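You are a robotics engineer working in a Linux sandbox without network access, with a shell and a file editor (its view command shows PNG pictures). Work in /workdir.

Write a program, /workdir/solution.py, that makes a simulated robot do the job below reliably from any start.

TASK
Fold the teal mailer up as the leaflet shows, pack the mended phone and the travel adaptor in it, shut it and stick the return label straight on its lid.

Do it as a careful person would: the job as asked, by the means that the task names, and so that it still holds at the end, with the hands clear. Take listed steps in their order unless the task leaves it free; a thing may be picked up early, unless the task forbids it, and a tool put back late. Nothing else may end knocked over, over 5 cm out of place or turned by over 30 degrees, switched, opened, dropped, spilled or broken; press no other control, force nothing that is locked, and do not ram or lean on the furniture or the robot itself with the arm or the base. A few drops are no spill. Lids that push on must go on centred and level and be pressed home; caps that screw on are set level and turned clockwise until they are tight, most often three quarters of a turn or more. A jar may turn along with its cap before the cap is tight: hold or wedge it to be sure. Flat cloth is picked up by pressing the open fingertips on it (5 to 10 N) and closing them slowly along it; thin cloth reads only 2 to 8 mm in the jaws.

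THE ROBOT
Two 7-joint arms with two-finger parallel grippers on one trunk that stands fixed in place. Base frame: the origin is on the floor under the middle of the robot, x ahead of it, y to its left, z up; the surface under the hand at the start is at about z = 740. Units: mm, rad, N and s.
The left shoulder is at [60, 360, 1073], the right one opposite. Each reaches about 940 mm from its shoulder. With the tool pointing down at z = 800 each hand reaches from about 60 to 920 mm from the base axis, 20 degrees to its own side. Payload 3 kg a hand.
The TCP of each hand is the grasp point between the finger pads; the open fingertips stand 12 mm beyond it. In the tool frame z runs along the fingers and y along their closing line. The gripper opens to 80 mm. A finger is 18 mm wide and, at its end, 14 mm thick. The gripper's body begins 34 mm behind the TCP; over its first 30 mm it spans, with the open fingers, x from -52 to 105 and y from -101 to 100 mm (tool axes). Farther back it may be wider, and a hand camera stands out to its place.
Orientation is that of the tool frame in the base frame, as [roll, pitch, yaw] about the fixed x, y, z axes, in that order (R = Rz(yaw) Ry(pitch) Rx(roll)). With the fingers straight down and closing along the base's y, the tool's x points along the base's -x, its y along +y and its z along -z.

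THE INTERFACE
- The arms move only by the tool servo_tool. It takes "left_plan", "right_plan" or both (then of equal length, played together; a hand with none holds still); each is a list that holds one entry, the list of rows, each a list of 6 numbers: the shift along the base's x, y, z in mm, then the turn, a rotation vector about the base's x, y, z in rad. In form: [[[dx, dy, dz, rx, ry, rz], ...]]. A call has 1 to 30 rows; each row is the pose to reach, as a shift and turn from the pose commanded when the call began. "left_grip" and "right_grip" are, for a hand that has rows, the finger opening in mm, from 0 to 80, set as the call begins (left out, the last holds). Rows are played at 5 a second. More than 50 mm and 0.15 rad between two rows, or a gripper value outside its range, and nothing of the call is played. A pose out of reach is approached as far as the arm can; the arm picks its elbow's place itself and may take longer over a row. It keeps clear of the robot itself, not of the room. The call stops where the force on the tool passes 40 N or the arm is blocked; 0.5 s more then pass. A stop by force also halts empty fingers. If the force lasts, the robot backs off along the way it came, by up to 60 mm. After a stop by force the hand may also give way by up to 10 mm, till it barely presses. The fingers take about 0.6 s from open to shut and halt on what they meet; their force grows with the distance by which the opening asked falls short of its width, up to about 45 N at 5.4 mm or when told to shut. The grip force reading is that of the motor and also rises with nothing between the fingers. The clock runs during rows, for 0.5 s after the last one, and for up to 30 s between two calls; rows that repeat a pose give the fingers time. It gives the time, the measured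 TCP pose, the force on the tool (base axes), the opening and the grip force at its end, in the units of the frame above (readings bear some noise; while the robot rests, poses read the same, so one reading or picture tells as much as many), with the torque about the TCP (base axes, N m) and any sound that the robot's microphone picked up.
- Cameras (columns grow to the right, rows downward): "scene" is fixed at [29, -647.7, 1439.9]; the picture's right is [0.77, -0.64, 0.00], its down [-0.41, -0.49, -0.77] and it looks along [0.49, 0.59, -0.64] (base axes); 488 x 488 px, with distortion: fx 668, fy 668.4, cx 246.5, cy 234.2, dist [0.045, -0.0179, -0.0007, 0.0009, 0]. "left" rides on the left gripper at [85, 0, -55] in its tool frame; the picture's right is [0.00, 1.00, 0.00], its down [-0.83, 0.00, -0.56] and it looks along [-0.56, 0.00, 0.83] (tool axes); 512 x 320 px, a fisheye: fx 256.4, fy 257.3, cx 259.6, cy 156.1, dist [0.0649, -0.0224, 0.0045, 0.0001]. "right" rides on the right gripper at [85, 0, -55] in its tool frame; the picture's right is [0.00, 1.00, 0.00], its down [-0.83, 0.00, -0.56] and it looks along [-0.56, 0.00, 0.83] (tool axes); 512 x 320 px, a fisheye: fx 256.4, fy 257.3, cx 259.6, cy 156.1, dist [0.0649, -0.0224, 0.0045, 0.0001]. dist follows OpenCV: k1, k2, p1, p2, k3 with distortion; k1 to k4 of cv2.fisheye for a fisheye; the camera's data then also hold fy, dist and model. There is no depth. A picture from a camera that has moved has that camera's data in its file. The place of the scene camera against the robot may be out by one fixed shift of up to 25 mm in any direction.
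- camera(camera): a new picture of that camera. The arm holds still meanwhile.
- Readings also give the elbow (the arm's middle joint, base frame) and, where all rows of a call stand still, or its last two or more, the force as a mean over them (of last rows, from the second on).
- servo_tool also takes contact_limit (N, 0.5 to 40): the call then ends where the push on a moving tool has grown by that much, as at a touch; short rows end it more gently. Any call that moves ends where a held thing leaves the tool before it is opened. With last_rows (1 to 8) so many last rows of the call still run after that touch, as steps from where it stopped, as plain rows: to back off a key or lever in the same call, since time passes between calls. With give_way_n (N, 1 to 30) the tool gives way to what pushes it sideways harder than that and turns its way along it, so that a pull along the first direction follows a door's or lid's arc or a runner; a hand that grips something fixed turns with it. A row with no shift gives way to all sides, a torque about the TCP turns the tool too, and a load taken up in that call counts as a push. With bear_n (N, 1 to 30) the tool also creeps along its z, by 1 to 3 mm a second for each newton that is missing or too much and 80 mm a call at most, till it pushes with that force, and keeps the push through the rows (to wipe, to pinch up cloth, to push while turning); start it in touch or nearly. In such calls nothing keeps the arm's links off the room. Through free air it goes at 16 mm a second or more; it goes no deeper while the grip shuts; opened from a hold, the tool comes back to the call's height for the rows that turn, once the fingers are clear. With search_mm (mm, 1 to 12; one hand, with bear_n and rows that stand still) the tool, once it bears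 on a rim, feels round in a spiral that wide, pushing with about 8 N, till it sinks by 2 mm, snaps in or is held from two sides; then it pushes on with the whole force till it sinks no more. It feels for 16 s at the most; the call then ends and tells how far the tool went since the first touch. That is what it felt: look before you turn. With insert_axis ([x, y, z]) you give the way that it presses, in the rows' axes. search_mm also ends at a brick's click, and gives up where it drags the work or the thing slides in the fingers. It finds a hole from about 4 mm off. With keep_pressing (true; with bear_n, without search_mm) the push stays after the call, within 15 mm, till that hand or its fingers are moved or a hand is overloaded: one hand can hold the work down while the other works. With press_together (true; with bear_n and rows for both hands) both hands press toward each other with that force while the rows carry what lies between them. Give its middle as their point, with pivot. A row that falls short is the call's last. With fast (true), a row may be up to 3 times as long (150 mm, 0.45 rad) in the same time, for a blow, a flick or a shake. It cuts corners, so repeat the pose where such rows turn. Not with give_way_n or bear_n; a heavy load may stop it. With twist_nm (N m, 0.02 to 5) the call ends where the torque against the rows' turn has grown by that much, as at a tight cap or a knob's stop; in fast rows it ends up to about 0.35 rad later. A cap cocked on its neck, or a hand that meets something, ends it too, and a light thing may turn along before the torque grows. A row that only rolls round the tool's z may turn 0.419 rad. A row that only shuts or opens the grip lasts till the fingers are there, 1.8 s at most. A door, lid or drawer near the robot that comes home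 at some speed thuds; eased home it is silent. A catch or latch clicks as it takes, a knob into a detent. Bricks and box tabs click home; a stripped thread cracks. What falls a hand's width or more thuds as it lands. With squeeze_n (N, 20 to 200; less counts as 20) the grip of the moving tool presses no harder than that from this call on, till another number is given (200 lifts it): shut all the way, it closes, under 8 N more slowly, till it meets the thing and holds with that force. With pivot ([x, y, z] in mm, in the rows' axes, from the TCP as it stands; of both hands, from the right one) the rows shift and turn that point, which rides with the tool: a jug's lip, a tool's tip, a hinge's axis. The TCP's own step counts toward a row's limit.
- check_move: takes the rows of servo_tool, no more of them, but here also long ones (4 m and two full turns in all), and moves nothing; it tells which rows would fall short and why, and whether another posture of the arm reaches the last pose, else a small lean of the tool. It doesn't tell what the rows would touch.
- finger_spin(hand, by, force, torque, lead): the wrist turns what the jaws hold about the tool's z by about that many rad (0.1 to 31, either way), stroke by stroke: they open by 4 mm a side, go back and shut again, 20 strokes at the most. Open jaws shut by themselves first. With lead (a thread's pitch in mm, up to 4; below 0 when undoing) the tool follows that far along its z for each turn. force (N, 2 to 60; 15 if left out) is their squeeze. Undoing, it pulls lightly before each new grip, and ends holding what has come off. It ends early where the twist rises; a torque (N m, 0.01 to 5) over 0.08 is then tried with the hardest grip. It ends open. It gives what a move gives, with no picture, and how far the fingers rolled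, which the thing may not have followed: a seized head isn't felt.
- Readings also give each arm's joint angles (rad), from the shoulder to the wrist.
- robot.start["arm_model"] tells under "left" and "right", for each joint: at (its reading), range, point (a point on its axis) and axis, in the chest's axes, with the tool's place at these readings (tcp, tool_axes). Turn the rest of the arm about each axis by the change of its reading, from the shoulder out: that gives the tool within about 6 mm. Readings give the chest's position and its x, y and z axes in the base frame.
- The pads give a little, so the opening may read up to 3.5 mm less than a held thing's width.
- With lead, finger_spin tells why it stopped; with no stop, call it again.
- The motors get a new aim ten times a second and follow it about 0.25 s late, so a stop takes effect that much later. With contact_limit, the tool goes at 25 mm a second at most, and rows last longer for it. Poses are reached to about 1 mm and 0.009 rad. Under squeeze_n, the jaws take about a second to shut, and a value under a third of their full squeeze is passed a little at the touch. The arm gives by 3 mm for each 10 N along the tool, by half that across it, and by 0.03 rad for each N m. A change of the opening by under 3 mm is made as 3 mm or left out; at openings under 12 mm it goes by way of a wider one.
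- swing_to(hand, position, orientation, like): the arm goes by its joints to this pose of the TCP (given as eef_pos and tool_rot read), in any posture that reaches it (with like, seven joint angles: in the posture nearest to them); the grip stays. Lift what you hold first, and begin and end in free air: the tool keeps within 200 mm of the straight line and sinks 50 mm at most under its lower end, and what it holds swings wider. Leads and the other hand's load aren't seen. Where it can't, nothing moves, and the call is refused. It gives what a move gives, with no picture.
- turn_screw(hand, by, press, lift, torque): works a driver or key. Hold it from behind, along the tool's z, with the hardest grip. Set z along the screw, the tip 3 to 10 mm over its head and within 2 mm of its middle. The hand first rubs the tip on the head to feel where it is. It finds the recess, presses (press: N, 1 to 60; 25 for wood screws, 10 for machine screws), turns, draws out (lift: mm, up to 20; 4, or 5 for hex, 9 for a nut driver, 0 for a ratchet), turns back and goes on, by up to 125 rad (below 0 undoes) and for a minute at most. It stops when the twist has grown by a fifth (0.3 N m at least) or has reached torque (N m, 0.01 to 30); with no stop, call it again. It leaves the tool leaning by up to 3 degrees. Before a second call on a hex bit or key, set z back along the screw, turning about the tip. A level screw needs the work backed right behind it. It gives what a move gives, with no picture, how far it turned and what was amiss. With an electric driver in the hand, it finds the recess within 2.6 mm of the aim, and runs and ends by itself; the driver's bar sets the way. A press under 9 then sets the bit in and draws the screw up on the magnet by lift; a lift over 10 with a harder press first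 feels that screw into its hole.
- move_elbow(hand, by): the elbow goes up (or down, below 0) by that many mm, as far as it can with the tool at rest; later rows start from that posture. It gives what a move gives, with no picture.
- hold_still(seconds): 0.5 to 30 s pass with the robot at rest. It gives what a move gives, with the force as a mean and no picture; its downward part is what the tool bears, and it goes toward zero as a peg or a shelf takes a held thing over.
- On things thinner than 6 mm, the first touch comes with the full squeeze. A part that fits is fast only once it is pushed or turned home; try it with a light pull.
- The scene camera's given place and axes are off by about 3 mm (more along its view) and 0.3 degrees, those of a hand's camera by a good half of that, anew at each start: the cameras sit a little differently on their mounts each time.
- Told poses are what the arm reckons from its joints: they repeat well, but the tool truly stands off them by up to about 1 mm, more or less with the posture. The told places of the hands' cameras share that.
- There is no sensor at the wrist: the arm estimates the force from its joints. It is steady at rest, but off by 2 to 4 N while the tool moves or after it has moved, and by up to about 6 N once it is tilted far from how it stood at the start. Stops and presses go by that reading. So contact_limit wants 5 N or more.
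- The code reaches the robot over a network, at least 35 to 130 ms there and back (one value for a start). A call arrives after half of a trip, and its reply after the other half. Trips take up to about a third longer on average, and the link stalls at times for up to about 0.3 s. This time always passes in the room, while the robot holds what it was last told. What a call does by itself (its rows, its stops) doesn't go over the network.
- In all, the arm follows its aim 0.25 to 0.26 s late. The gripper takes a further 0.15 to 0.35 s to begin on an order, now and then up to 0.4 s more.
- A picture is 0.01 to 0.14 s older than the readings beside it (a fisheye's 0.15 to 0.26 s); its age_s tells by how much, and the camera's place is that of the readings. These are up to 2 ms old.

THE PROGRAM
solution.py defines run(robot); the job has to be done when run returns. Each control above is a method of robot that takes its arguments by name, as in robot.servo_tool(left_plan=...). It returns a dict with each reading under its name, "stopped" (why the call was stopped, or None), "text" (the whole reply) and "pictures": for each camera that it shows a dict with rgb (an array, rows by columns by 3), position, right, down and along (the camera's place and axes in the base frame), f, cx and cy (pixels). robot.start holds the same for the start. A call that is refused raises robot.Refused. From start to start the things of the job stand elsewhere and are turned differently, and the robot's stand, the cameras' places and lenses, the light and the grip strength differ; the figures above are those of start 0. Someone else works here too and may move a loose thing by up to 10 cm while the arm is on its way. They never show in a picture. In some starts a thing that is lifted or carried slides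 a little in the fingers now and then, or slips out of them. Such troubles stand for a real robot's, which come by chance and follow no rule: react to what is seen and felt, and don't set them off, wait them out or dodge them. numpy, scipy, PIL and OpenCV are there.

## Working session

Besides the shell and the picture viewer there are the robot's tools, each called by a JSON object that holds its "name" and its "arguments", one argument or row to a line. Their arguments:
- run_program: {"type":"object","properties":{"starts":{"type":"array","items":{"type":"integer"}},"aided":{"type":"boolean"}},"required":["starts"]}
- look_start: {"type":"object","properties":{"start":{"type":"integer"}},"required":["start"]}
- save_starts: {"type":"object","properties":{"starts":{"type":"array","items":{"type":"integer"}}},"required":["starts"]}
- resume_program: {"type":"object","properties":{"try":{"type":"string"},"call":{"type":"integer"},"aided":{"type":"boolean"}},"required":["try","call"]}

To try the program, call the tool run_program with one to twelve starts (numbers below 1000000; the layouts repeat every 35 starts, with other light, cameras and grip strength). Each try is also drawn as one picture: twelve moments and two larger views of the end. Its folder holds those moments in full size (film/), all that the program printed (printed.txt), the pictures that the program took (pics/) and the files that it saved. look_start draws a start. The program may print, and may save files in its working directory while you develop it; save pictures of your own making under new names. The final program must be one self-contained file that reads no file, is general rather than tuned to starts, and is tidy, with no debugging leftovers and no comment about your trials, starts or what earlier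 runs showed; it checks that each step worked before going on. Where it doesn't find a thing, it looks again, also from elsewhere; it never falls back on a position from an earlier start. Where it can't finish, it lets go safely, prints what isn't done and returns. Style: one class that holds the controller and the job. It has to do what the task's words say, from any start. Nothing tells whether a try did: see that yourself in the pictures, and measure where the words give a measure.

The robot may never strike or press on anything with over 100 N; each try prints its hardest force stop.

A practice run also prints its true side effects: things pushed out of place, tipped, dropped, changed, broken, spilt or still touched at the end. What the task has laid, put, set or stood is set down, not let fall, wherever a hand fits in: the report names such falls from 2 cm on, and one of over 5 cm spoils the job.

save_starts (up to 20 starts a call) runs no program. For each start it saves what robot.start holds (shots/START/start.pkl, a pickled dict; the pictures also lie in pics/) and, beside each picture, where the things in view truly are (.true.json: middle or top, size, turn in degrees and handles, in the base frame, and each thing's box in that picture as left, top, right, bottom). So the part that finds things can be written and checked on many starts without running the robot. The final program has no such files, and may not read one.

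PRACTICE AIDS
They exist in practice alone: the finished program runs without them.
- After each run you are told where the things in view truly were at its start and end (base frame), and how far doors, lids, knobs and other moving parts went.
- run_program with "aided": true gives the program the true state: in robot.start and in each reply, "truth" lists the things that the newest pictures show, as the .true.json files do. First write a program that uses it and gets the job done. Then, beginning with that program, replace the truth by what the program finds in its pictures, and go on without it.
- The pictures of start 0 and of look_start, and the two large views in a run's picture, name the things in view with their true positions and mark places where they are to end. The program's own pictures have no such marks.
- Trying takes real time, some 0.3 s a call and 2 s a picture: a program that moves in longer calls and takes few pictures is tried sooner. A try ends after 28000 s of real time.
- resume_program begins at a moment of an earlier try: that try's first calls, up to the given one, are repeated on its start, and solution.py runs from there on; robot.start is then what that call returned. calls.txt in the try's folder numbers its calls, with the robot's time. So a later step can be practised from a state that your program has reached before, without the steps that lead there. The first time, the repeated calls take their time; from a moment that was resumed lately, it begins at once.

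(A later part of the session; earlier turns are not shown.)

```bash
cd /workdir && cat dev.py mk2.py exp.py ed.py cl.py lg.sh
```

```text
import pickle,base64,traceback,os,time
np.set_printoptions(precision=1,suppress=True,linewidth=200)
LONG={'front':'front wall','back':'back wall','lid':'lid','flap':'tuck flap'}
for _h in SIDE: LONG.update({_h+' front ear':_h+' front ear',_h+' back ear':_h+' back ear',_h+' wing':_h+' lid wing',_h+' outer':_h+' outer wall',_h+' top':_h+' wall top',_h+' inner':_h+' inner wall'})
TRUE={'phone':'mended phone','adaptor':'travel adaptor','label':'return label'}
class Spy:
    def __init__(s,r,job): s.r=r; s.job=job; s.start=r.start; s.Refused=r.Refused
    def __getattr__(s,name):
        def call(**kw):
            j=s.job
            try: out=getattr(s.r,name)(**kw)
            except s.Refused as e: j.log('refused',name,str(e)[:80]); raise
            j.n+=1
            for t in out.get('truth') or []: j.th[t['name']]=dict(t,n=j.n)
            ex=[l[:200] for l in out['text'].split('\n') if l and not l.startswith(('left_','right_','chest','clock','left joints allow','right joints allow','stops so'))]
            if name!='camera':
                if ex: j.log('#',ex)
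                j.calls.append((j.n,name,{h:(j.box,out[h+'_eef_pos'],out[h+'_tool_rot'],out[h+'_ft_force'],out[h+'_width']) for h in SIDE if h+'_plan' in kw or kw.get('hand')==h},sys._getframe(1).f_back and [f.name+':'+str(f.lineno) for f in traceback.extract_stack() if f.name not in('go','move','call','run','jaws','lift')][-2:]))
            return out
        return call
import sys
class Dev(MailerJob):
    def log(s,*a): print(f'[{s.n}]',*a,file=LOGF,flush=True)
    def view_of(s,hand,picture):
        v=super().view_of(hand,picture); v.raw=(hand,picture,s.last and {k:x for k,x in s.last.items() if k not in('pictures','truth','text')}); v.n=s.n; return v
    def keep(s,kind,views,**kw):
        pickle.dump(dict(kind=kind,step=s.step,views=[v.raw for v in views],box=s.box,folds=dict(s.folds),mount=dict(s.mount),truth=dict(s.th),things=dict(s.things),**kw),open(f'see_{s.n:03d}_{kind}.pkl','wb'))
    def err(s,P,name):
        t=s.th.get(name)
        if P is None or not t: return 'none'
        T=at(*t['centre'][:2],740)@rz(t['yaw']); d=inv(T)@P; m={'mended phone':180,'travel adaptor':90}.get(name,360)
        return '(%.1f %.1f %.1f)'%(*d[:2,3],(yaw_of(d)+m/2)%m-m/2)+('' if t['n']>=s.n-1 else 'old')
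    def fit(s,*a,**k):
        r=super().fit(*a,**k); s.share=r[1]; return r
    def measure(s,views,doubts=None):
        s.keep('measure',views,doubts=doubts); e0=s.err(s.box,'teal mailer'); ok=super().measure(views,doubts); o=[]
        for n,l in LONG.items():
            t=s.th.get('teal mailer '+l)
            if t and t['n']>=s.n-1 and (abs(t['now']-s.folds.get(n,0))>4 or n in(doubts or {})): o.append(f"{n}={s.folds.get(n,0):.0f}/{t['now']:.0f}")
        s.log('measure',ok,f'{s.share:.2f}',e0,'->',s.err(s.box,'teal mailer'),*o); return ok
    def find_blank(s,views):
        p=super().find_blank(views); s.log('blank',f'{s.share:.2f}',s.err(p,'teal mailer'),None if p is None else (p[:2,3],round(yaw_of(p)))); return p
    def calibrate(s,views):
        s.keep('calibrate',views); super().calibrate(views); s.log('calibrated',f'{s.share:.2f}',s.err(s.box,'teal mailer'),*[m[:3,3] for m in s.mount.values()])
    def map_table(s,views):
        s.keep('map',views); super().map_table(views); s.log('edge %.0f end %.0f'%(s.edge,s.end))
    def fit_thing(s,name,views,pose):
        if len(views)==1: s.keep(name,views,pose=pose)
        p=super().fit_thing(name,views,pose); s.log(name,f'{s.share:.2f}',s.err(p,TRUE[name]),pose[:2,3]); return p
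    def label_offset(s,place):
        p=super().label_offset(place); s.log('label offset',f'{s.share:.2f}',p[:2,3],round(yaw_of(p),1),s.err(place@p,'return label')); return p
    def A(s,tag,cam='scene'):
        s.robot.camera(camera=cam); o=[]
        for n,l in LONG.items():
            t=s.th.get('teal mailer '+l)
            if t and t['n']==s.n and abs(t['now'])>3: o.append(''.join(w[0] for w in n.split()).replace('f','F' if n=='front' else 'K' if n=='flap' else 'f')+'=%.1f'%t['now'])
        s.log(tag,*o,s.err(s.box,'teal mailer'),*[f"{h[0]}{apply(inv(s.box),apply(s.pose(h),vec(0,0,12)))} F{norm(s.force(h)):.0f} w{s.width(h):.0f}" for h in SIDE])
    def posture_for(s,hand,path):
        r=super().posture_for(hand,path)
        if r[1]<0.75 and sys._getframe(1).f_code.co_name=='reach': s.log('posture',hand,round(r[1],2))
        return r
def run(robot):
    global LOGF; LOGF=open('log.txt','w'); j=Dev(robot); j.n=0; j.th={}; j.calls=[]
    if STATE: j.__dict__.update(pickle.loads(base64.b64decode(STATE)))
    j.robot=Spy(robot,j); j.calls=[]; j.last=robot.start; j.aim={h:j.pose(h) for h in SIDE} if FIRST=="experiment" else j.aim; S=j.STEPS; t0=time.time()
    try:
        for k in range(S.index(FIRST),len(S)+1):
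            j.step=S[k] if k<len(S) else 'end'
            pickle.dump({n:v for n,v in j.__dict__.items() if n not in('robot','last','grid','calls')},open(j.step+'.pkl','wb'))
            if k>S.index(LAST): print('DONE'); break
            j.log('==',j.step,round(j.last['clock']),round(time.time()-t0)); getattr(j,j.step)()
    except Trouble as e:
        print('TROUBLE',j.step,j.n,e,[f'{f.name}:{f.lineno}' for f in traceback.extract_tb(e.__traceback__)][1:4])
        for c in('scene','left','right'): j.robot.camera(camera=c)
    finally: pickle.dump(j.calls,open('calls.pkl','wb'))
"""python3 mk2.py first last [run_folder [pklname]] : dev build"""
import sys,glob,pickle,base64,zlib
first,last=sys.argv[1:3]; src=''.join(open(f).read() for f in sorted(glob.glob('src/*.py'))); state=None
if len(sys.argv)>3:
    d=glob.glob(f'runs/*{sys.argv[3]}')[0]; raw=open(f'{d}/{sys.argv[4] if len(sys.argv)>4 else first}.pkl','rb').read()
    state=base64.b64encode(zlib.compress(raw)).decode(); print('resume',d.split('/')[1],'call',pickle.loads(raw)['n'],len(state))
open('solution.py','w').write(src+open('dev.py').read().replace('base64.b64decode(STATE)','__import__("zlib").decompress(base64.b64decode(STATE))')+f'\nFIRST,LAST={first!r},{last!r}\nSTATE={state!r}\n')

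def experiment(s):
    h='right'; N=lambda x,z: s.prod(h,x,-10,z); s.clicked=False
    def M(z,w=None,hold=2,x=85):
        s.move(h,N(x,z),w,step=1.5,hold=hold); s.A(f"{z} w{w} g{s.last['right_grasp_force']:.0f} "+'CLICK'*s.clicked,'left')
    N=lambda x,z: s.prod(h,84.5+45*sind(x),-10,z,0,-x)
    for k in range(4):
        s.lift('left',2.5); s.A(f"lift Fz={s.force('left')[2]:.0f}")
    M(19,x=0); M(19,x=6); M(16,x=6); M(13,x=6); M(10,x=6); M(8.5,x=6); M(22,30,x=0)
Dev.experiment=experiment; Dev.STEPS=['experiment']; FIRST=LAST='experiment'
"""helpers for editing src"""
import glob
def rep(a,b,n=1):
    hits=[(p,open(p).read()) for p in glob.glob('src/*.py')+['dev.py']]; hits=[(p,s) for p,s in hits if a in s]
    assert sum(s.count(a) for p,s in hits)==n,(a[:60],[(p,s.count(a)) for p,s in hits])
    for p,s in hits: open(p,'w').write(s.replace(a,b))
def cut(a,b,new):
    """replace from a up to (not including) b"""
    hits=[(p,open(p).read()) for p in glob.glob('src/*.py')+['dev.py']]; hits=[(p,s) for p,s in hits if a in s]
    assert len(hits)==1 and hits[0][1].count(a)==1,(a,len(hits)); p,s=hits[0]; i=s.index(a); j=len(s) if b is None else s.index(b,i+1); open(p,'w').write(s[:i]+new+s[j:])
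"""cl.py run a b : calls"""
import sys,glob,pickle,numpy as np
from scipy.spatial.transform import Rotation as R
np.set_printoptions(precision=1,suppress=True,linewidth=200)
d=glob.glob(f'runs/*{sys.argv[1]}*')[0]; a,b=int(sys.argv[2]),int(sys.argv[3])
for n,name,hs,where in pickle.load(open(d+'/calls.pkl','rb')):
    if a<=n<=b:
        for h,(box,p,r,f,w) in hs.items():
            M=R.from_euler('xyz',r).as_matrix(); tip=np.array(p)+M[:,2]*12
            q=np.linalg.inv(box)@np.r_[tip,1]
            print(n,name[:5],h[0],q[:3].round(1),'F',(box[:3,:3].T@f).round(0),'w',w,where[-1] if where else '')
cat runs/$1*/log.txt | sed 's/ [lr][fb]e=[0-9.]*//g; s/ [lr]w=[-0-9.]*//g; s/  */ /g; s/; the commanded pose is now the measured one//; s/(the readings are from after the stop)//' | cut -c1-170
```

```bash
cd /workdir && cat src/c_eyes.py
```

```text
    # ---------------------------------------------------------------- pictures

    def hand_balls(self, hand, own):
        """Balls (middle and radius) that wrap a hand, and its arm unless it is the viewer's."""
        half = self.last[hand + '_width'] / 2
        balls = [(0, side * (half + y), z, r) for side in (-1, 1)
                 for y, z, r in ((7, 4, 14), (10, -12, 17), (13, -28, 20))]
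        balls += [(0, y, z, 35) for y in range(-75, 76, 25) for z in (-60, -95)]
        if not own:
            balls += [(85, 0, -55, 28), (50, 0, -70, 20), (-37, 0, -55, 26),
                      (0, 0, -150, 75), (0, 0, -210, 75)]
        balls = np.array(balls, float)
        balls[:, :3] = apply(self.pose(hand), balls[:, :3])
        arm = self.arm_balls(hand, np.array([self.last[hand + '_joint angles']]))[0]
        return balls if own else np.vstack([balls, raised(arm, 80)])

    def view_of(self, hand, picture):
        """A picture as colour maps, balanced on the grey of the table, with its camera."""
        rgb = np.asarray(picture['rgb'], np.float32)
        grey = (np.ptp(rgb, axis=2) < 0.28 * rgb.max(2)) & (rgb.max(2) > 80)
        white = np.median(rgb[grey], 0) if grey.sum() > 500 else rgb.mean()
        red, green, blue = np.moveaxis(rgb / white, 2, 0)
        bright = (red + green + blue) / 3
        slope = np.hypot(*np.gradient(np.log(cv2.GaussianBlur(bright, (0, 0), 1.2) + 0.05)))
        camera = at(*picture['position'])
        camera[:3, :3] = np.array([picture[axis] for axis in ('right', 'down', 'along')]).T
        return SimpleNamespace(
            hand=hand, camera=camera, dist=picture['dist'],
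            focal=vec(picture['f'], picture['fy']),
            middle=vec(picture['cx'], picture['cy']) - 0.5,
            balls=np.vstack([self.hand_balls(h, h == hand) for h in SIDE]),
            maps={'teal': green - red - 2 * np.maximum(blue - green - 0.03, 0),
                  'orange': red - green, 'dark': 1 - blue, 'bright': bright,
                  'busy': cv2.dilate(slope, np.ones((5, 5), np.uint8))})

    def picture(self, hand):
        return self.view_of(hand, self.robot.camera(camera=hand)['pictures'][hand])

    def project(self, view, points):
        p = apply(inv(view.camera @ self.mount[view.hand]), points)
        r = norm(p[:, :2], axis=1) + 1e-9
        angle = np.arctan2(r, p[:, 2])
        angle = np.minimum(angle, 1.5)
        bent = angle * np.polyval([*view.dist[::-1], 1], angle ** 2)
        return view.middle + view.focal * p[:, :2] * (bent / r)[:, None]

    def in_sight(self, view, points):
        """Which points lie in the picture and are not hidden by the robot."""
        pixels = self.project(view, points)
        seen = ((pixels > 4) & (pixels < vec(*view.maps['teal'].shape[::-1]) - 5)).all(1)
        rays = points[seen] - view.camera[:3, 3]
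        length = norm(rays, axis=1, keepdims=True)
        middles = view.balls[:, :3] - view.camera[:3, 3]
        ahead = rays / length @ middles.T
        nearest = np.clip(ahead, 0, length)
        miss = (middles ** 2).sum(1) - 2 * nearest * ahead + nearest ** 2
        seen[seen] = (miss > view.balls[:, 3] ** 2).all(1)
        return seen

    def sample(self, views, colour, points):
        """A colour at points in space, blended over the views; nan where none shows them."""
        total, weight = np.zeros((2, len(points)))
        for view in views:
            share = self.in_sight(view, points) / norm(points - view.camera[:3, 3], axis=1) ** 8
            pixels = self.project(view, points)
            total += share * map_coordinates(view.maps[colour], pixels.T[::-1], order=1)
            weight += share
        return total / np.where(weight > 0, weight, np.nan)

    def chart(self, views, colour, height):
        """The colour over the chart of the table, at a height above it."""
        points = raised(self.grid.reshape(-1, 2), self.TABLE + height)
        return self.sample(views, colour, points).reshape(self.grid.shape[:2])

    def match(self, chart, weights, radius, yaws):
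        """The pose at which a pattern (weights by points in its frame) fits a chart best."""
        span = np.arange(-(radius // self.CELL), radius // self.CELL + 1) * self.CELL
        patch = np.stack(np.meshgrid(span, span, indexing='ij'), -1)
        chart = np.nan_to_num(chart).astype(np.float32)
        best = (-np.inf, None)
        for yaw in yaws:
            kernel = weights(apply(rz(-yaw), patch)).astype(np.float32)
            score = cv2.filter2D(chart, -1, kernel, borderType=cv2.BORDER_CONSTANT)
            cell = np.unravel_index(score.argmax(), score.shape)
            if score[cell] > best[0]:
                best = score[cell], at(z=self.TABLE) @ flat(*self.grid[cell], yaw)
        return best

    def cover(self, view, faces):
        """Where the faces that are turned to the camera lie in the picture, in half pixels."""
        mask = np.zeros(np.multiply(view.maps['teal'].shape, 2), np.uint8)
        loops = [self.project(view, face).astype(np.float32) for face in faces]
        facing = [cv2.contourArea(points, True) < 0 for points in loops]
        for points, shown in zip(loops, facing):
            if shown:
                cv2.fillPoly(mask, [np.round(points * 16).astype(np.int32)], 1, shift=3)
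        return mask, loops, facing

    def edges(self, view, faces, colour, reach):
        """Seeks the outline of the faces in a picture, up to reach pixels from where it should be.

        Gives the points' numbers, the outward normals, the offsets found and the share found.
        """
        mask, loops, facing = self.cover(view, faces)
        mask = cv2.morphologyEx(mask, cv2.MORPH_CLOSE, np.ones((5, 5), np.uint8))
        tangents = np.vstack([np.roll(p, -1, 0) - np.roll(p, 1, 0) for p in loops])
        normals = tangents[:, ::-1] * (-1, 1) / (norm(tangents, axis=1, keepdims=True) + 1e-9)
        pixels = np.vstack(loops)

        def profile(image, offsets, scale=1):
            spots = pixels[:, None] + normals[:, None] * offsets[:, None]
            return map_coordinates(image, (spots * scale).T[::-1], order=1, mode='nearest').T

        covered = profile(mask, vec(-2, 1.5, 3.5), 2)
        index = np.flatnonzero(np.repeat(facing, [len(p) for p in loops])
                               & (covered == (1, 0, 0)).all(1)
                               & self.in_sight(view, np.vstack(faces)))
        pixels, normals = pixels[index], normals[index]
        offsets = np.arange(-reach - 2, reach + 2.1, 0.5)
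        values = profile(view.maps[colour], offsets)
        fall = np.maximum(values[:, :-4] - values[:, 4:], 0)
        offsets, rows = offsets[2:-2], np.arange(len(index))
        likely = fall * np.exp(-(offsets / reach) ** 2 / 2)
        if colour == 'teal':
            likely *= np.clip(1.5 - values[:, 4:] / (fall + 1e-3), 0, 1)
        peak = likely[:, 2:-2].argmax(1) + 2
        near = peak[:, None] + np.arange(-2, 3)
        weight = fall[rows[:, None], near] ** 2 + 1e-9
        found = (weight * offsets[near]).sum(1) / weight.sum(1)
        good = likely[rows, peak] > 0.06
        return index[good], normals[good], found[good], len(index)

    def fit(self, views, model, spread, colour, reaches=(16, 12, 8, 5, 4, 3, 3)):
        """Fits model(x), a list of faces, to its outline in the views; x is 0 +- spread.

        Gives x, the share of the outline that lies where it should, and the doubt left in x.
        """
        x, prior = np.zeros(len(spread)), np.diag(1 / np.square(spread))
        for reach in reaches:
            faces = model(x)
            found = [self.edges(view, faces, colour, reach) for view in views]

            def outward(state):
                points = np.vstack(model(state))
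                return np.concatenate([(self.project(view, points[index]) * normals).sum(1)
                                       for view, (index, normals, _, _) in zip(views, found)])

            now = outward(x)
            slopes = np.array([(outward(x + d) - now) / 0.05 for d in np.eye(len(x)) * 0.05]).T
            offsets, change = np.concatenate([f[2] for f in found]), np.zeros(len(x))
            for _ in range(6):
                miss = offsets - slopes @ change
                weighted = slopes.T / (1 + (miss / (reach / 4)) ** 2) ** 2 / reach
                known = weighted @ slopes + prior
                change = np.linalg.solve(known, weighted @ offsets - prior @ x)
            x = x + change
        model(x)
        share = (np.abs(miss) < 1.5).sum() / max(sum(f[3] for f in found), 20)
        return x, share, np.sqrt(np.diag(inv(known)))

    # ---------------------------------------------------------------- finding things

    @staticmethod
    def mailer_faces(pose, folds):
        """Both faces of each panel, with the creases folded by these angles."""
        poses, faces = {None: pose @ at(z=1.5)}, []
        for name, (parent, point, axis, outline) in PANELS.items():
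            poses[name] = poses[parent] @ at(*point) @ turn(axis * folds.get(name, 0)) @ at(*-point)
            faces += [apply(poses[name], raised(outline, 1.5)),
                      apply(poses[name], raised(outline[::-1], -1.5))]
        return faces

    def find_blank(self, views):
        """The pose of the flat blank, wherever it lies, or None."""
        mask = np.zeros((601, 601), np.uint8)
        for face in self.mailer_faces(at(300, 300), {}):
            cv2.fillPoly(mask, [face[:, 1::-1].round().astype(np.int32)], 1)
        pattern = 2.0 * mask - cv2.dilate(mask, np.ones((41, 41), np.uint8))
        chart = np.clip(self.chart(views, 'teal', 3) / 0.1 - 1.3, -1, 1)
        _, pose = self.match(chart, lambda p: map_coordinates(pattern, (p + 300).T, order=0).T,
                             300, range(0, 360, 5))
        x, share, _ = self.fit(views, lambda x: self.mailer_faces(pose @ flat(*x), {})[::2],
                               (20, 20, 5), 'teal')
        return pose @ flat(*x) if share > 0.5 else None

    def calibrate(self, views):
        """Finds how each camera sits on its mount, from views of the flat blank from all round."""
        def model(x):
            for hand, part in zip(SIDE, x[3:].reshape(2, 6)):
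                self.mount[hand] = at(*part[:3]) @ turn(part[3:])
            return self.mailer_faces(self.box @ flat(*x[:3]), {})[::2]

        spread = (5, 5, 2) + (2, 2, 2, 0.2, 0.2, 0.2) * 2
        self.box = self.box @ flat(*self.fit(views, model, spread, 'teal', (6, 4, 3, 3))[0][:3])

    def find_thing(self, name, views, base=0, within=None):
        """The pose of the phone, the adaptor or the label, or None if the views don't show it.

        It lies base above the table, and within a mask of the chart if one is given.
        """
        half, radius, height, colour = THINGS[name]
        chart = self.chart(views, colour, base + height)

        def band(p, low, high, middle=np.eye(4), size=half):
            inside = (gap(p, middle, size) > low) & (gap(p, middle, size) <= high)
            return inside / inside.sum()

        if name == 'phone':
            chart, yaws, least = np.clip(chart / 0.3, 0, 1), range(0, 180, 6), 0.25

            def weights(p):
                return band(p, -4, 1) - band(p, -99, -9) - band(p, 14, 24)
        elif name == 'label':
            chart, yaws, least = np.clip(chart - 0.8, -0.4, 0.3), range(-180, 1, 5), 0.25

            def weights(p):
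                feeder = band(p, -99, -3, at(0, 51), vec(60, 59)) * (gap(p, np.eye(4), half) > 4)
                return band(p, -99, -2) - feeder / feeder.sum()
        else:
            plain = (chart > 0.55) & (self.chart(views, 'teal', base + height) < 0.08)
            level = cv2.blur(np.where(plain, chart, 0), (41, 41))
            level /= cv2.blur(plain * 1.0, (41, 41)) + 1e-6
            chart = np.where(plain, np.clip(chart / (level + 1e-6) - 1, -0.1, 0.3), 0)
            yaws, least = range(0, 180, 10), 0.07

            def weights(p):
                return band(p, -99, -2) - band(p, 3, 14)
        if within is not None:
            chart = np.where(within, chart, 0)
        score, pose = self.match(chart, weights, 130 if name == 'label' else 90, yaws)
        return self.fit_thing(name, views, pose @ at(z=base)) if score > least else None

    def fit_thing(self, name, views, pose):
        half, radius, height, colour = THINGS[name]
        outline = loop(rounded(*half, radius), 3)
        levels = (height, 2) if name == 'phone' else (height,)
        x, share, _ = self.fit(
            views, lambda x: [apply(pose @ flat(*x), raised(outline, z)) for z in levels],
            (5, 5, 8), 'dark' if name == 'phone' else colour, (6, 5, 4, 3, 3))
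        return pose @ flat(*x) if share > 0.45 else None

    def measure(self, views, doubts=None):
        """Corrects the mailer's pose and folds by the views; tells whether they agree with it."""
        names = list(PANELS)[1:]
        guess = vec(*(self.folds.get(name, 0) for name in names))
        spread = [5, 5, 2] + [(doubts or {}).get(name, 3) for name in names]
        x, share, _ = self.fit(
            views, lambda x: self.mailer_faces(self.box @ flat(*x[:3]),
                                               dict(zip(names, guess + x[3:]))), spread, 'teal')
        if share > 0.5:
            self.box, self.folds = self.box @ flat(*x[:3]), dict(zip(names, guess + x[3:]))
        return share > 0.5
```

```bash
cd /workdir && cat src/d_scene.py; ls runs | tail -15; sh lg.sh 111; sh lg.sh 110
```

```text
    # ---------------------------------------------------------------- the table

    def look_down(self, places, tilt=22, height=1110):
        """Pictures from high above; places gives x, y and the camera's azimuth for each hand."""
        poses = {}
        for hand, (x, y, azimuth) in places.items():
            shoulder = vec(60, -360 * SIDE[hand])
            out = vec(x, y) - shoulder
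            poses[hand] = at(*shoulder + out * min(1, 670 / norm(out)), height) @ tool(azimuth, tilt)
            self.rise(hand, 950)
        self.go(poses, dict.fromkeys(places, 80), frame=np.eye(4))
        return [self.picture(hand) for hand in places]

    def overview(self, x=500, y=20):
        return self.look_down({hand: (x, y - side * 220, 180) for hand, side in SIDE.items()})

    def locate_blank(self):
        """Looks for the flat blank from above it, then from other places."""
        x, y, _ = apply(self.box, vec(0, 42, 0))
        for place in ((np.clip(x - 40, 440, 620), np.clip(y, -60, 160)), (500, 20), (600, 60)):
            pose = self.find_blank(self.overview(*place))
            if pose is not None:
                self.box = pose
                return
        raise Trouble('the blank is not to be seen')

    def survey(self):
        """Finds everything on the table and tunes the cameras."""
        self.box = at(540, 20, self.TABLE)
        self.locate_blank()
        x, y, _ = apply(self.box, vec(0, 42, 0))
        x, views = np.clip(x, 480, 620), []
        for places in ({'left': (x, y + 50, 100), 'right': (600, min(y - 400, -300), 260)},
                       {'left': (x - 40, y + 20, 180), 'right': (470, min(y - 400, -300), 180)},
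                       {'left': (x, y - 20, 250), 'right': (470, min(y - 450, -350), 180)},
                       {'left': (470, max(y + 450, 400), 180), 'right': (x, y + 20, 110)},
                       {'left': (600, max(y + 400, 400), 100), 'right': (x, y - 50, 260)}):
            views += self.look_down(places, 20, 1080)
        self.calibrate(views)
        views += self.overview()
        self.map_table(views)

    def map_table(self, views):
        """Finds the table's ends, the loose things, and how much room there is toward the back."""
        x, y = self.grid[:, 0, 0], self.grid[0, :, 1]
        plain = np.nan_to_num(self.chart(views, 'bright', 0) + 2 * self.chart(views, 'orange', 0))

        def step_in(values, places, low, high):
            change = np.convolve(values, (1, 1, 0, -1, -1), 'same')
            peak = np.argmax(change * (places > low) * (places < high))
            weights = np.maximum(change[peak - 2:peak + 3], 0) ** 2
            return np.average(places[peak - 2:peak + 3], weights=weights + 1e-9)

        self.edge = step_in(np.percentile(plain[:, np.abs(y) < 420], 60, axis=1), x, 260, 560)
        self.end = step_in(-np.median(plain[np.abs(x - self.edge - 220) < 200], 0), y, 380, 740)
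        self.top = (self.grid[..., 0] > self.edge + 6) & (self.grid[..., 1] < self.end - 6)
        self.room = np.where(self.grid[..., 0] < 900, 99.0, 0)
        for name in ('label', 'phone', 'adaptor'):
            self.things[name] = self.seek(name, views)
        known = self.distance_from(self.occupied(list(self.things), blank=True)) < 24
        busy = np.fmin.reduce([self.chart([view], 'busy', 0) for view in views])
        blocked = ~(busy < 0.012) & ~known & (y < self.end - 24) & (x > self.edge + 300)[:, None]
        blocked = cv2.morphologyEx(blocked.astype(np.uint8), cv2.MORPH_OPEN,
                                   np.ones((1, 6), np.uint8))
        blocked = np.maximum.accumulate(blocked) > 0
        self.room = self.distance_from(blocked) - self.distance_from(~blocked)

    def footprint(self, name):
        """The pose and half sizes of the rectangle that a thing takes; the label's is its feeder's."""
        if name == 'label':
            return self.things[name] @ at(y=39), vec(60, 72)
        return self.things[name], THINGS[name][0]

    def occupied(self, names, blank=False):
        mask = np.zeros(self.grid.shape[:2], np.uint8)
        for face in self.mailer_faces(self.box, self.folds) if blank else ():
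            cells = (face[:, :2] - self.grid[0, 0]) / self.CELL
            cv2.fillPoly(mask, [cells[:, ::-1].round().astype(np.int32)], 1)
        for name in names:
            mask |= gap(self.grid, *self.footprint(name)) < 0
        return mask > 0

    def distance_from(self, mask):
        return cv2.distanceTransform((~mask).astype(np.uint8), cv2.DIST_L2, 5) * self.CELL

    def clearance(self, points, names):
        """How far points are from the named things and from what stands at the back."""
        cells = np.moveaxis((points - self.grid[0, 0]) / self.CELL, -1, 0)
        return np.min([map_coordinates(self.room, cells, order=1, mode='nearest')]
                      + [gap(points, *self.footprint(name)) for name in names], 0)

    def spot(self, name, views):
        """Where a loose thing lies on the table in these views, or None."""
        within = self.room > 0
        if name != 'label':
            others = [other for other in self.things if other != name]
            within &= self.top & (self.distance_from(self.occupied(others)) > 3)
        return self.find_thing(name, views, within=within)

    def seek(self, name, views):
        """Finds a loose thing in the views, or else in new ones from other places."""
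        hand = 'right' if name == 'label' else 'left'
        for x, y in ((560, 300), (680, 250), (460, 420), (680, 450), (560, 100), (None, None)):
            pose = self.spot(name, views)
            if pose is not None:
                return pose
            if x is not None:
                self.reach(hand, [at(x, -SIDE[hand] * y, 1060) @ tool(180, 20)], 80, frame=np.eye(4))
                views = [self.picture(hand)]
        raise Trouble(f'the {name} is not to be seen')

    # ---------------------------------------------------------------- the phone and the adaptor

    def best_grip(self, name, grips, onward):
        """Of grips (in a thing's frame), the one with the most room for fingers, hand and arm."""
        others = [other for other in ('phone', 'adaptor') if other != name and other in self.things]
        half = self.width_of(name) / 2

        def worth(grip):
            pose = self.things[name] @ grip
            fingers = apply(pose, raised(loop(rect(-10, 10, -half - 26, half + 26)), 0))[:, :2]
            body = apply(pose, raised(loop(HAND), -34))[:, :2]
            return (min(self.clearance(fingers, others).min(), 10) / 10
                    + min(self.clearance(body, ['label']).min(), 0) / 100
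                    + self.posture_for('left', [pose @ at(z=-150), pose] + onward(grip))[1])

        return max(grips, key=worth)

    @staticmethod
    def width_of(name):
        return 2 * THINGS[name][0][0] + 2

    def pick(self, name, grips, onward):
        """Takes a thing with the left hand and lifts it; gives the grip in the thing's frame.

        onward(grip) is the way that the hand is to go with it.
        """
        hand, world = 'left', np.eye(4)
        for _ in range(6):
            grip = self.best_grip(name, grips, onward)
            pose = self.things[name] @ grip
            self.reach(hand, [at(z=110) @ pose, pose, at(z=80) @ pose] + onward(grip), 80,
                       frame=world)
            for above in (110, 32):
                self.move(hand, at(z=above) @ self.things[name] @ grip, frame=world)
                views = [self.picture(hand)]
                seen = self.fit_thing(name, views, self.things[name])
                if seen is None:
                    self.things[name] = self.seek(name, views)
                    break
                self.things[name] = seen
            else:
                pose = self.things[name] @ grip
                self.move(hand, pose, min(self.width_of(name) + 22, 80), step=6, frame=world,
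                          contact_limit=12)
                if not self.last['stopped']:
                    self.jaws(hand, 0)
                    self.lift(hand, 12, step=6)
                    if abs(self.width(hand) - self.width_of(name) + 2) < 6:
                        return grip
                    self.lift(hand, -12, step=6, contact_limit=8)
                self.jaws(hand, 80)
                self.lift(hand, 130)
                self.things[name] = self.seek(name, [self.picture(hand)])
        raise Trouble(f'the {name} could not be gripped')

    def carry_thing(self, name, grips, onward):
        """Picks a thing up and takes it along its way, anew if it slips out."""
        for _ in range(4):
            grip = self.pick(name, grips, onward)
            way = onward(grip)
            try:
                self.move('left', [at(z=30) @ self.aim['left']] + way[:-1], step=30,
                          frame=np.eye(4), load=True)
                self.move('left', way[-1], step=7, frame=np.eye(4), load=True)
            except Trouble:
                if self.width('left') > 10:
                    raise
            if self.width('left') > 10:
                self.jaws('left', self.width_of(name) + 6, 4)
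                self.lift('left', 90)
                return
            self.rise('left', 950)
            self.things[name] = self.seek(name, [self.picture('left')])
        raise Trouble(f'the {name} keeps slipping out')

    def lay_out(self):
        """Chooses where to fold: clear of the feeder, for work from the left and from the right."""
        pose, half = self.footprint('label')
        feeder = apply(pose, loop(rect(-half[0], half[0], -half[1], half[1])))
        self.left_line = max(80, feeder[:, 1].max() + 255)
        self.right_line = max(140, self.left_line, *(feeder[feeder[:, 0] < 640, 1] + 390))
        self.turn_spot = vec(self.edge + 170, max(self.left_line, 100))

    def work_area(self):
        """The distance of each place on the table from what the folding sweeps."""
        x, y = np.moveaxis(self.grid, -1, 0)
        folding = (x < 630) & (y < max(self.right_line + 235, self.left_line + 345))
        turning = norm(self.grid - self.turn_spot, axis=-1) < 250
        return self.distance_from(folding | turning | (y < self.right_line + 140))

    def park(self, name):
        """Moves a thing out of the way of the folding, if it lies in it."""
        half, work = THINGS[name][0], self.work_area()
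        if work[self.occupied([name])].min() > 12:
            return
        others = [other for other in self.things if other != name]
        x, y = np.moveaxis(self.grid, -1, 0)
        rooms = ((work, 20), (self.distance_from(~self.top), 30), (self.room, 70),
                 (self.distance_from(self.occupied([], blank=True)), 25),
                 (self.distance_from(self.occupied(others)), 45))
        ease = np.min([distance - wanted for distance, wanted in rooms], 0)
        ease = np.minimum(ease, 800 - np.hypot(x - 60, y - 360)).astype(np.float32)
        choices = []
        for yaw, size in ((0, half), (90, half[::-1])):
            least = cv2.erode(ease, np.ones((2 * size / self.CELL + 1).astype(int), np.uint8))
            score = np.minimum(least, 10) + (x + y) / 100
            choices.append((score.max(), flat(*self.grid.reshape(-1, 2)[score.argmax()], yaw)))
        goal = at(z=self.TABLE) @ max(choices, key=lambda choice: choice[0])[1]

        def onward(grip):
            end = min((goal @ rz(a) @ grip for a in (0, 180)), key=lambda end: (
                abs(yaw_of(end) % 360 - 150)
                + abs(yaw_of(end) % 360 - yaw_of(self.things[name] @ grip) % 360) / 2))
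            middle = between(self.things[name] @ grip, end, 0.5)
            return [at(z=42) @ middle, at(z=42) @ end, at(z=8) @ end, at(z=0.5) @ end]

        grips = [put((0, along, 5), tool(azimuth)) for azimuth in (90, 270)
                 for along in ((0, -35, 35) if name == 'phone' else (0,))]
        if name == 'adaptor':
            grips += [put((0, 0, 5), tool(azimuth)) for azimuth in (0, 180)]
        self.carry_thing(name, grips, onward)
        self.things[name] = self.seek(name, [self.picture('left')])

    # ---------------------------------------------------------------- bringing the blank

    @staticmethod
    def nook(x, y, camera, slack, z=0):
        """Shut fingertips standing in an inner corner of the blank's outline."""
        hx, hy = (8.8, 13) if camera % 180 == 0 else (13, 8.8)
        return put((x + np.sign(x) * (hx + slack), y + np.sign(y) * (hy + slack), z), tool(camera))

    def nooks_for(self, poses):
        """Two opposite inner corners by which the hands can slide the blank through the poses."""
        gaps = self.clearance(apply(poses, BLANK[::3]), self.things).min(1)
        if gaps.min() < min(10, gaps[0] - 1):
            return None
        best, widest = None, 130
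        for side, (x, y) in product((1, -1), ((-132, 53), (-78, 206))):
            corners = sorted([(side * 132, -53), (side * x, y)],
                             key=lambda corner: -apply(poses[4], vec(*corner))[1])
            plan, tips = {}, []
            for hand, corner in zip(SIDE, corners):
                for camera in sorted((0, 90, 180, 270), key=lambda camera: abs(wrap(
                        yaw_of(poses[4]) + camera - 180 - 10 * SIDE[hand])))[:2]:
                    path = poses @ self.nook(*corner, camera, 6)
                    places = path[:, :2, 3]
                    stretch = norm(places - (60, -360 * SIDE[hand]), axis=1)
                    if (np.abs(wrap(yaw_of(path) - 180 - 20 * SIDE[hand])).max() < 100
                            and 340 < stretch.min() and stretch.max() < 790
                            and places[:, 0].min() > self.edge + 3
                            and self.clearance(places, self.things).min() > 26
                            and self.clearance(apply(path, loop(HAND, 25)), ['label']).min() > -15
                            and gap(apply(path, loop(HAND, 25)), *self.footprint('label')).min() > 10):
                        plan[hand] = (*corner, camera)
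                        tips.append(places)
                        break
            if len(plan) == 2 and (tips[0] - tips[1])[:, 1].min() > widest:
                best, widest = plan, (tips[0] - tips[1])[:, 1].min()
        return best

    def next_stroke(self, goal):
        """The first of the fewest strokes that slide the blank to the goal: nooks and poses."""
        middle = at(y=42)
        start, goal = self.box @ middle, goal @ middle
        target = (*goal[:2, 3], 0)
        places = [target[:2]] + [tuple(self.turn_spot + shift)
                                 for shift in product((-35, 0, 35, 70), (-50, 0, 50))]
        queue, done = [], set()

        def branch(state, strokes, first):
            for place, rest in product(places + [state[:2]], range(-165, 181, 15)):
                if abs(wrap(rest - state[2])) <= 95 and (*place, rest) != state:
                    away = 0 if (*place, rest) == target else 0.6 + abs(rest) / 60 + (
                        norm(place - self.turn_spot) / 400)
                    heappush(queue, (strokes + away, len(done), strokes, state, (*place, rest), first))

        firsts = []
        branch((*start[:2, 3], wrap(yaw_of(start) - yaw_of(goal))), 1, -1)
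        for _ in range(6000):
            if not queue:
                break
            _, _, strokes, a, b, first = heappop(queue)
            if b in done:
                continue
            ends = np.linspace(a, (*b[:2], a[2] + wrap(b[2] - a[2])), 9)
            poses = np.array([at(z=self.TABLE) @ flat(x, y, rest + yaw_of(goal)) @ inv(middle)
                              for x, y, rest in ends])
            plan = self.nooks_for(poses)
            if plan:
                if first < 0:
                    first = len(firsts)
                    firsts.append((plan, poses))
                if b == target:
                    return firsts[first]
                done.add(b)
                branch(b, strokes + 1, first)
        raise Trouble('there is no room to bring the blank round')

    def slide(self, plan, poses):
        """Slides the blank through the poses between fingertips that stand in two nooks."""
        def tips(slack, z):
            return {hand: self.nook(*corner, slack, z + low[hand]) for hand, corner in plan.items()}

        low = dict.fromkeys(SIDE, 0)
        self.go(tips(7, 120), dict.fromkeys(SIDE, 0))
        self.go(tips(7, 8))
        if not self.measure([self.picture(hand) for hand in SIDE]):
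            return
        self.go(tips(7, -0.7), step=2.5)
        low = {hand: self.pose(hand)[2, 3] - self.TABLE - 12 for hand in SIDE}
        self.go(tips(7, 1))
        self.go(tips(1, 1), step=4)
        self.go({hand: poses @ tip for hand, tip in tips(1, 1).items()}, step=20, turn_step=6,
                frame=np.eye(4))
        self.box = poses[-1]
        self.go({hand: [tips(5, 2)[hand], tips(5, 120)[hand]] for hand in SIDE})

    def bring_blank(self):
        """Slides the blank round till its front wall reaches over the table's edge."""
        goal = at(self.edge + 79, self.left_line, self.TABLE) @ rz(-90)
        self.home('left')
        for _ in range(9):
            self.locate_blank()
            miss = np.abs(step_to(self.box, goal))
            if miss[0] < 4 and miss[1] < 12 and np.degrees(miss[5]) < 2:
                return
            self.slide(*self.next_stroke(goal))
            self.folds = {}
        raise Trouble('the blank does not come to the edge')

099_start33
100_start33
101_start33
102_start17
102_start2
102_start33
103_start2
104_start2
105_start2
106_start2
107_start2
108_start2
109_start2
110_start2
111_start2
[227] == experiment 434 0
[229] lift Fz=10 F=90.2 ro=90.4 rt=50.4 ri=123.5 (0.8 -1.0 -0.1) l[-75.1 -28.7 50.5] F11 w48 r[84. -9.5 23.2] F9 w14
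[231] lift Fz=4 F=89.7 ro=90.4 rt=50.8 ri=123.1 (0.8 -1.0 -0.1) l[-75.3 -29. 51. ] F6 w48 r[84. -9.4 23.1] F9 w14
[233] lift Fz=0 F=89.0 ro=90.4 rt=51.1 ri=122.9 (0.8 -1.0 -0.1) l[-75.6 -29.8 52. ] F3 w48 r[83.8 -9.2 23.1] F8 w14
[235] lift Fz=-4 F=88.4 ro=90.4 rt=51.5 ri=122.7 (0.8 -1.0 -0.1) l[-76.3 -30.4 53.7] F5 w48 r[83.8 -8.9 23.4] F9 w14
[237] 19 wNone g0 F=88.3 ro=89.7 rt=68.3 ri=107.0 (0.8 -1.0 -0.1) l[-76.4 -30.5 54. ] F4 w48 r[83.7 -9.3 21.8] F13 w14
[239] 19 wNone g2 F=88.3 ro=89.9 rt=69.4 ri=109.0 (0.8 -1.0 -1.1) l[-76.3 -30.7 53.9] F4 w48 r[86.8 -9.2 22. ] F12 w15
[241] 16 wNone g1 F=88.2 ro=89.9 rt=69.4 ri=109.1 (0.8 -1.0 -1.1) l[-76.4 -30.7 53.9] F5 w48 r[86.8 -9. 22. ] F18 w15
[243] 13 wNone g1 F=88.2 ro=89.9 rt=69.5 ri=109.1 (0.8 -1.0 -1.1) l[-76.4 -30.7 53.8] F5 w48 r[86.6 -8.6 21.9] F25 w15
[245] 10 wNone g1 F=88.1 ro=89.9 rt=69.6 ri=109.0 (0.8 -1.0 -1.1) l[-76.5 -30.8 54. ] F5 w48 r[86.6 -8.4 21.8] F31 w15
[247] 8.5 wNone g1 F=88.1 ro=89.9 rt=69.6 ri=109.0 (1.8 -1.0 -1.1) l[-76.6 -30.8 53.9] F5 w48 r[86.4 -8.3 21.8] F35 w14
[249] 22 w30 g1 F=88.1 ro=89.0 rt=67.4 ri=98.3 (0.8 -1.0 -1.1) l[-76.5 -30.5 53.9] F3 w48 r[84.1 -8.5 22.1] F7 w31
[227] == experiment 434 0
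[229] 12 wNone g1 F=90.2 ro=90.0 rt=69.4 ri=104.8 (0.8 -1.0 -0.1) l[-75.1 -28.6 50.6] F19 w48 r[83. -9.3 21.7] F27 w14
[231] 22 wNone g0 F=90.2 ro=89.8 rt=69.3 ri=105.6 (0.8 -1.0 -0.1) l[-75.1 -28.6 50.6] F20 w48 r[84. -9.5 21.9] F6 w14
[233] 22 wNone g1 F=90.2 ro=90.0 rt=68.8 ri=110.9 (0.8 -1.0 -0.1) l[-75.1 -28.6 50.5] F21 w48 r[87.7 -9.7 22.1] F8 w15
[235] 18 wNone g0 F=90.2 ro=90.0 rt=68.8 ri=111.0 (0.8 -1.0 -0.1) l[-75.1 -28.6 50.4] F20 w48 r[87.5 -9.3 22. ] F16 w14
[237] 15 wNone g1 F=90.2 ro=90.0 rt=69.2 ri=110.5 (0.8 -1.0 -0.1) l[-75.1 -28.6 50.4] F20 w48 r[87.5 -9.2 21.9] F20 w14
[239] 12 wNone g0 F=90.2 ro=89.9 rt=70.0 ri=109.5 (0.8 -1.0 -0.1) l[-75.1 -28.7 50.4] F19 w48 r[87.3 -9. 21.8] F27 w14
[241] 10 wNone g0 F=90.2 ro=89.9 rt=70.8 ri=108.5 (0.8 -1.0 -0.1) l[-75.2 -28.6 50.4] F19 w48 r[87.1 -9. 21.6] F32 w14
[243] 8.5 wNone g0 F=90.1 ro=89.8 rt=71.4 ri=107.6 (0.8 -1.0 -0.1) l[-75.2 -28.7 50.5] F22 w48 r[87.1 -8.9 21.7] F37 w14
[244] # ['stopped in row 2 (right hand): the force on the tool passed its limit at 46 N ']
[245] shove F=88.9 ro=89.9 rt=69.2 ri=109.7 (0.8 -3.0 -0.1) l[-75.4 -27.3 51. ] F3 w48 r[86.5 -7.4 21.9] F4 w14
[247] 22 w30 g0 F=88.8 ro=89.0 rt=65.3 ri=100.1 (0.8 -3.0 -0.1) l[-75.3 -27.3 51.1] F4 w48 r[84.4 -9.9 22.3] F5 w30
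```

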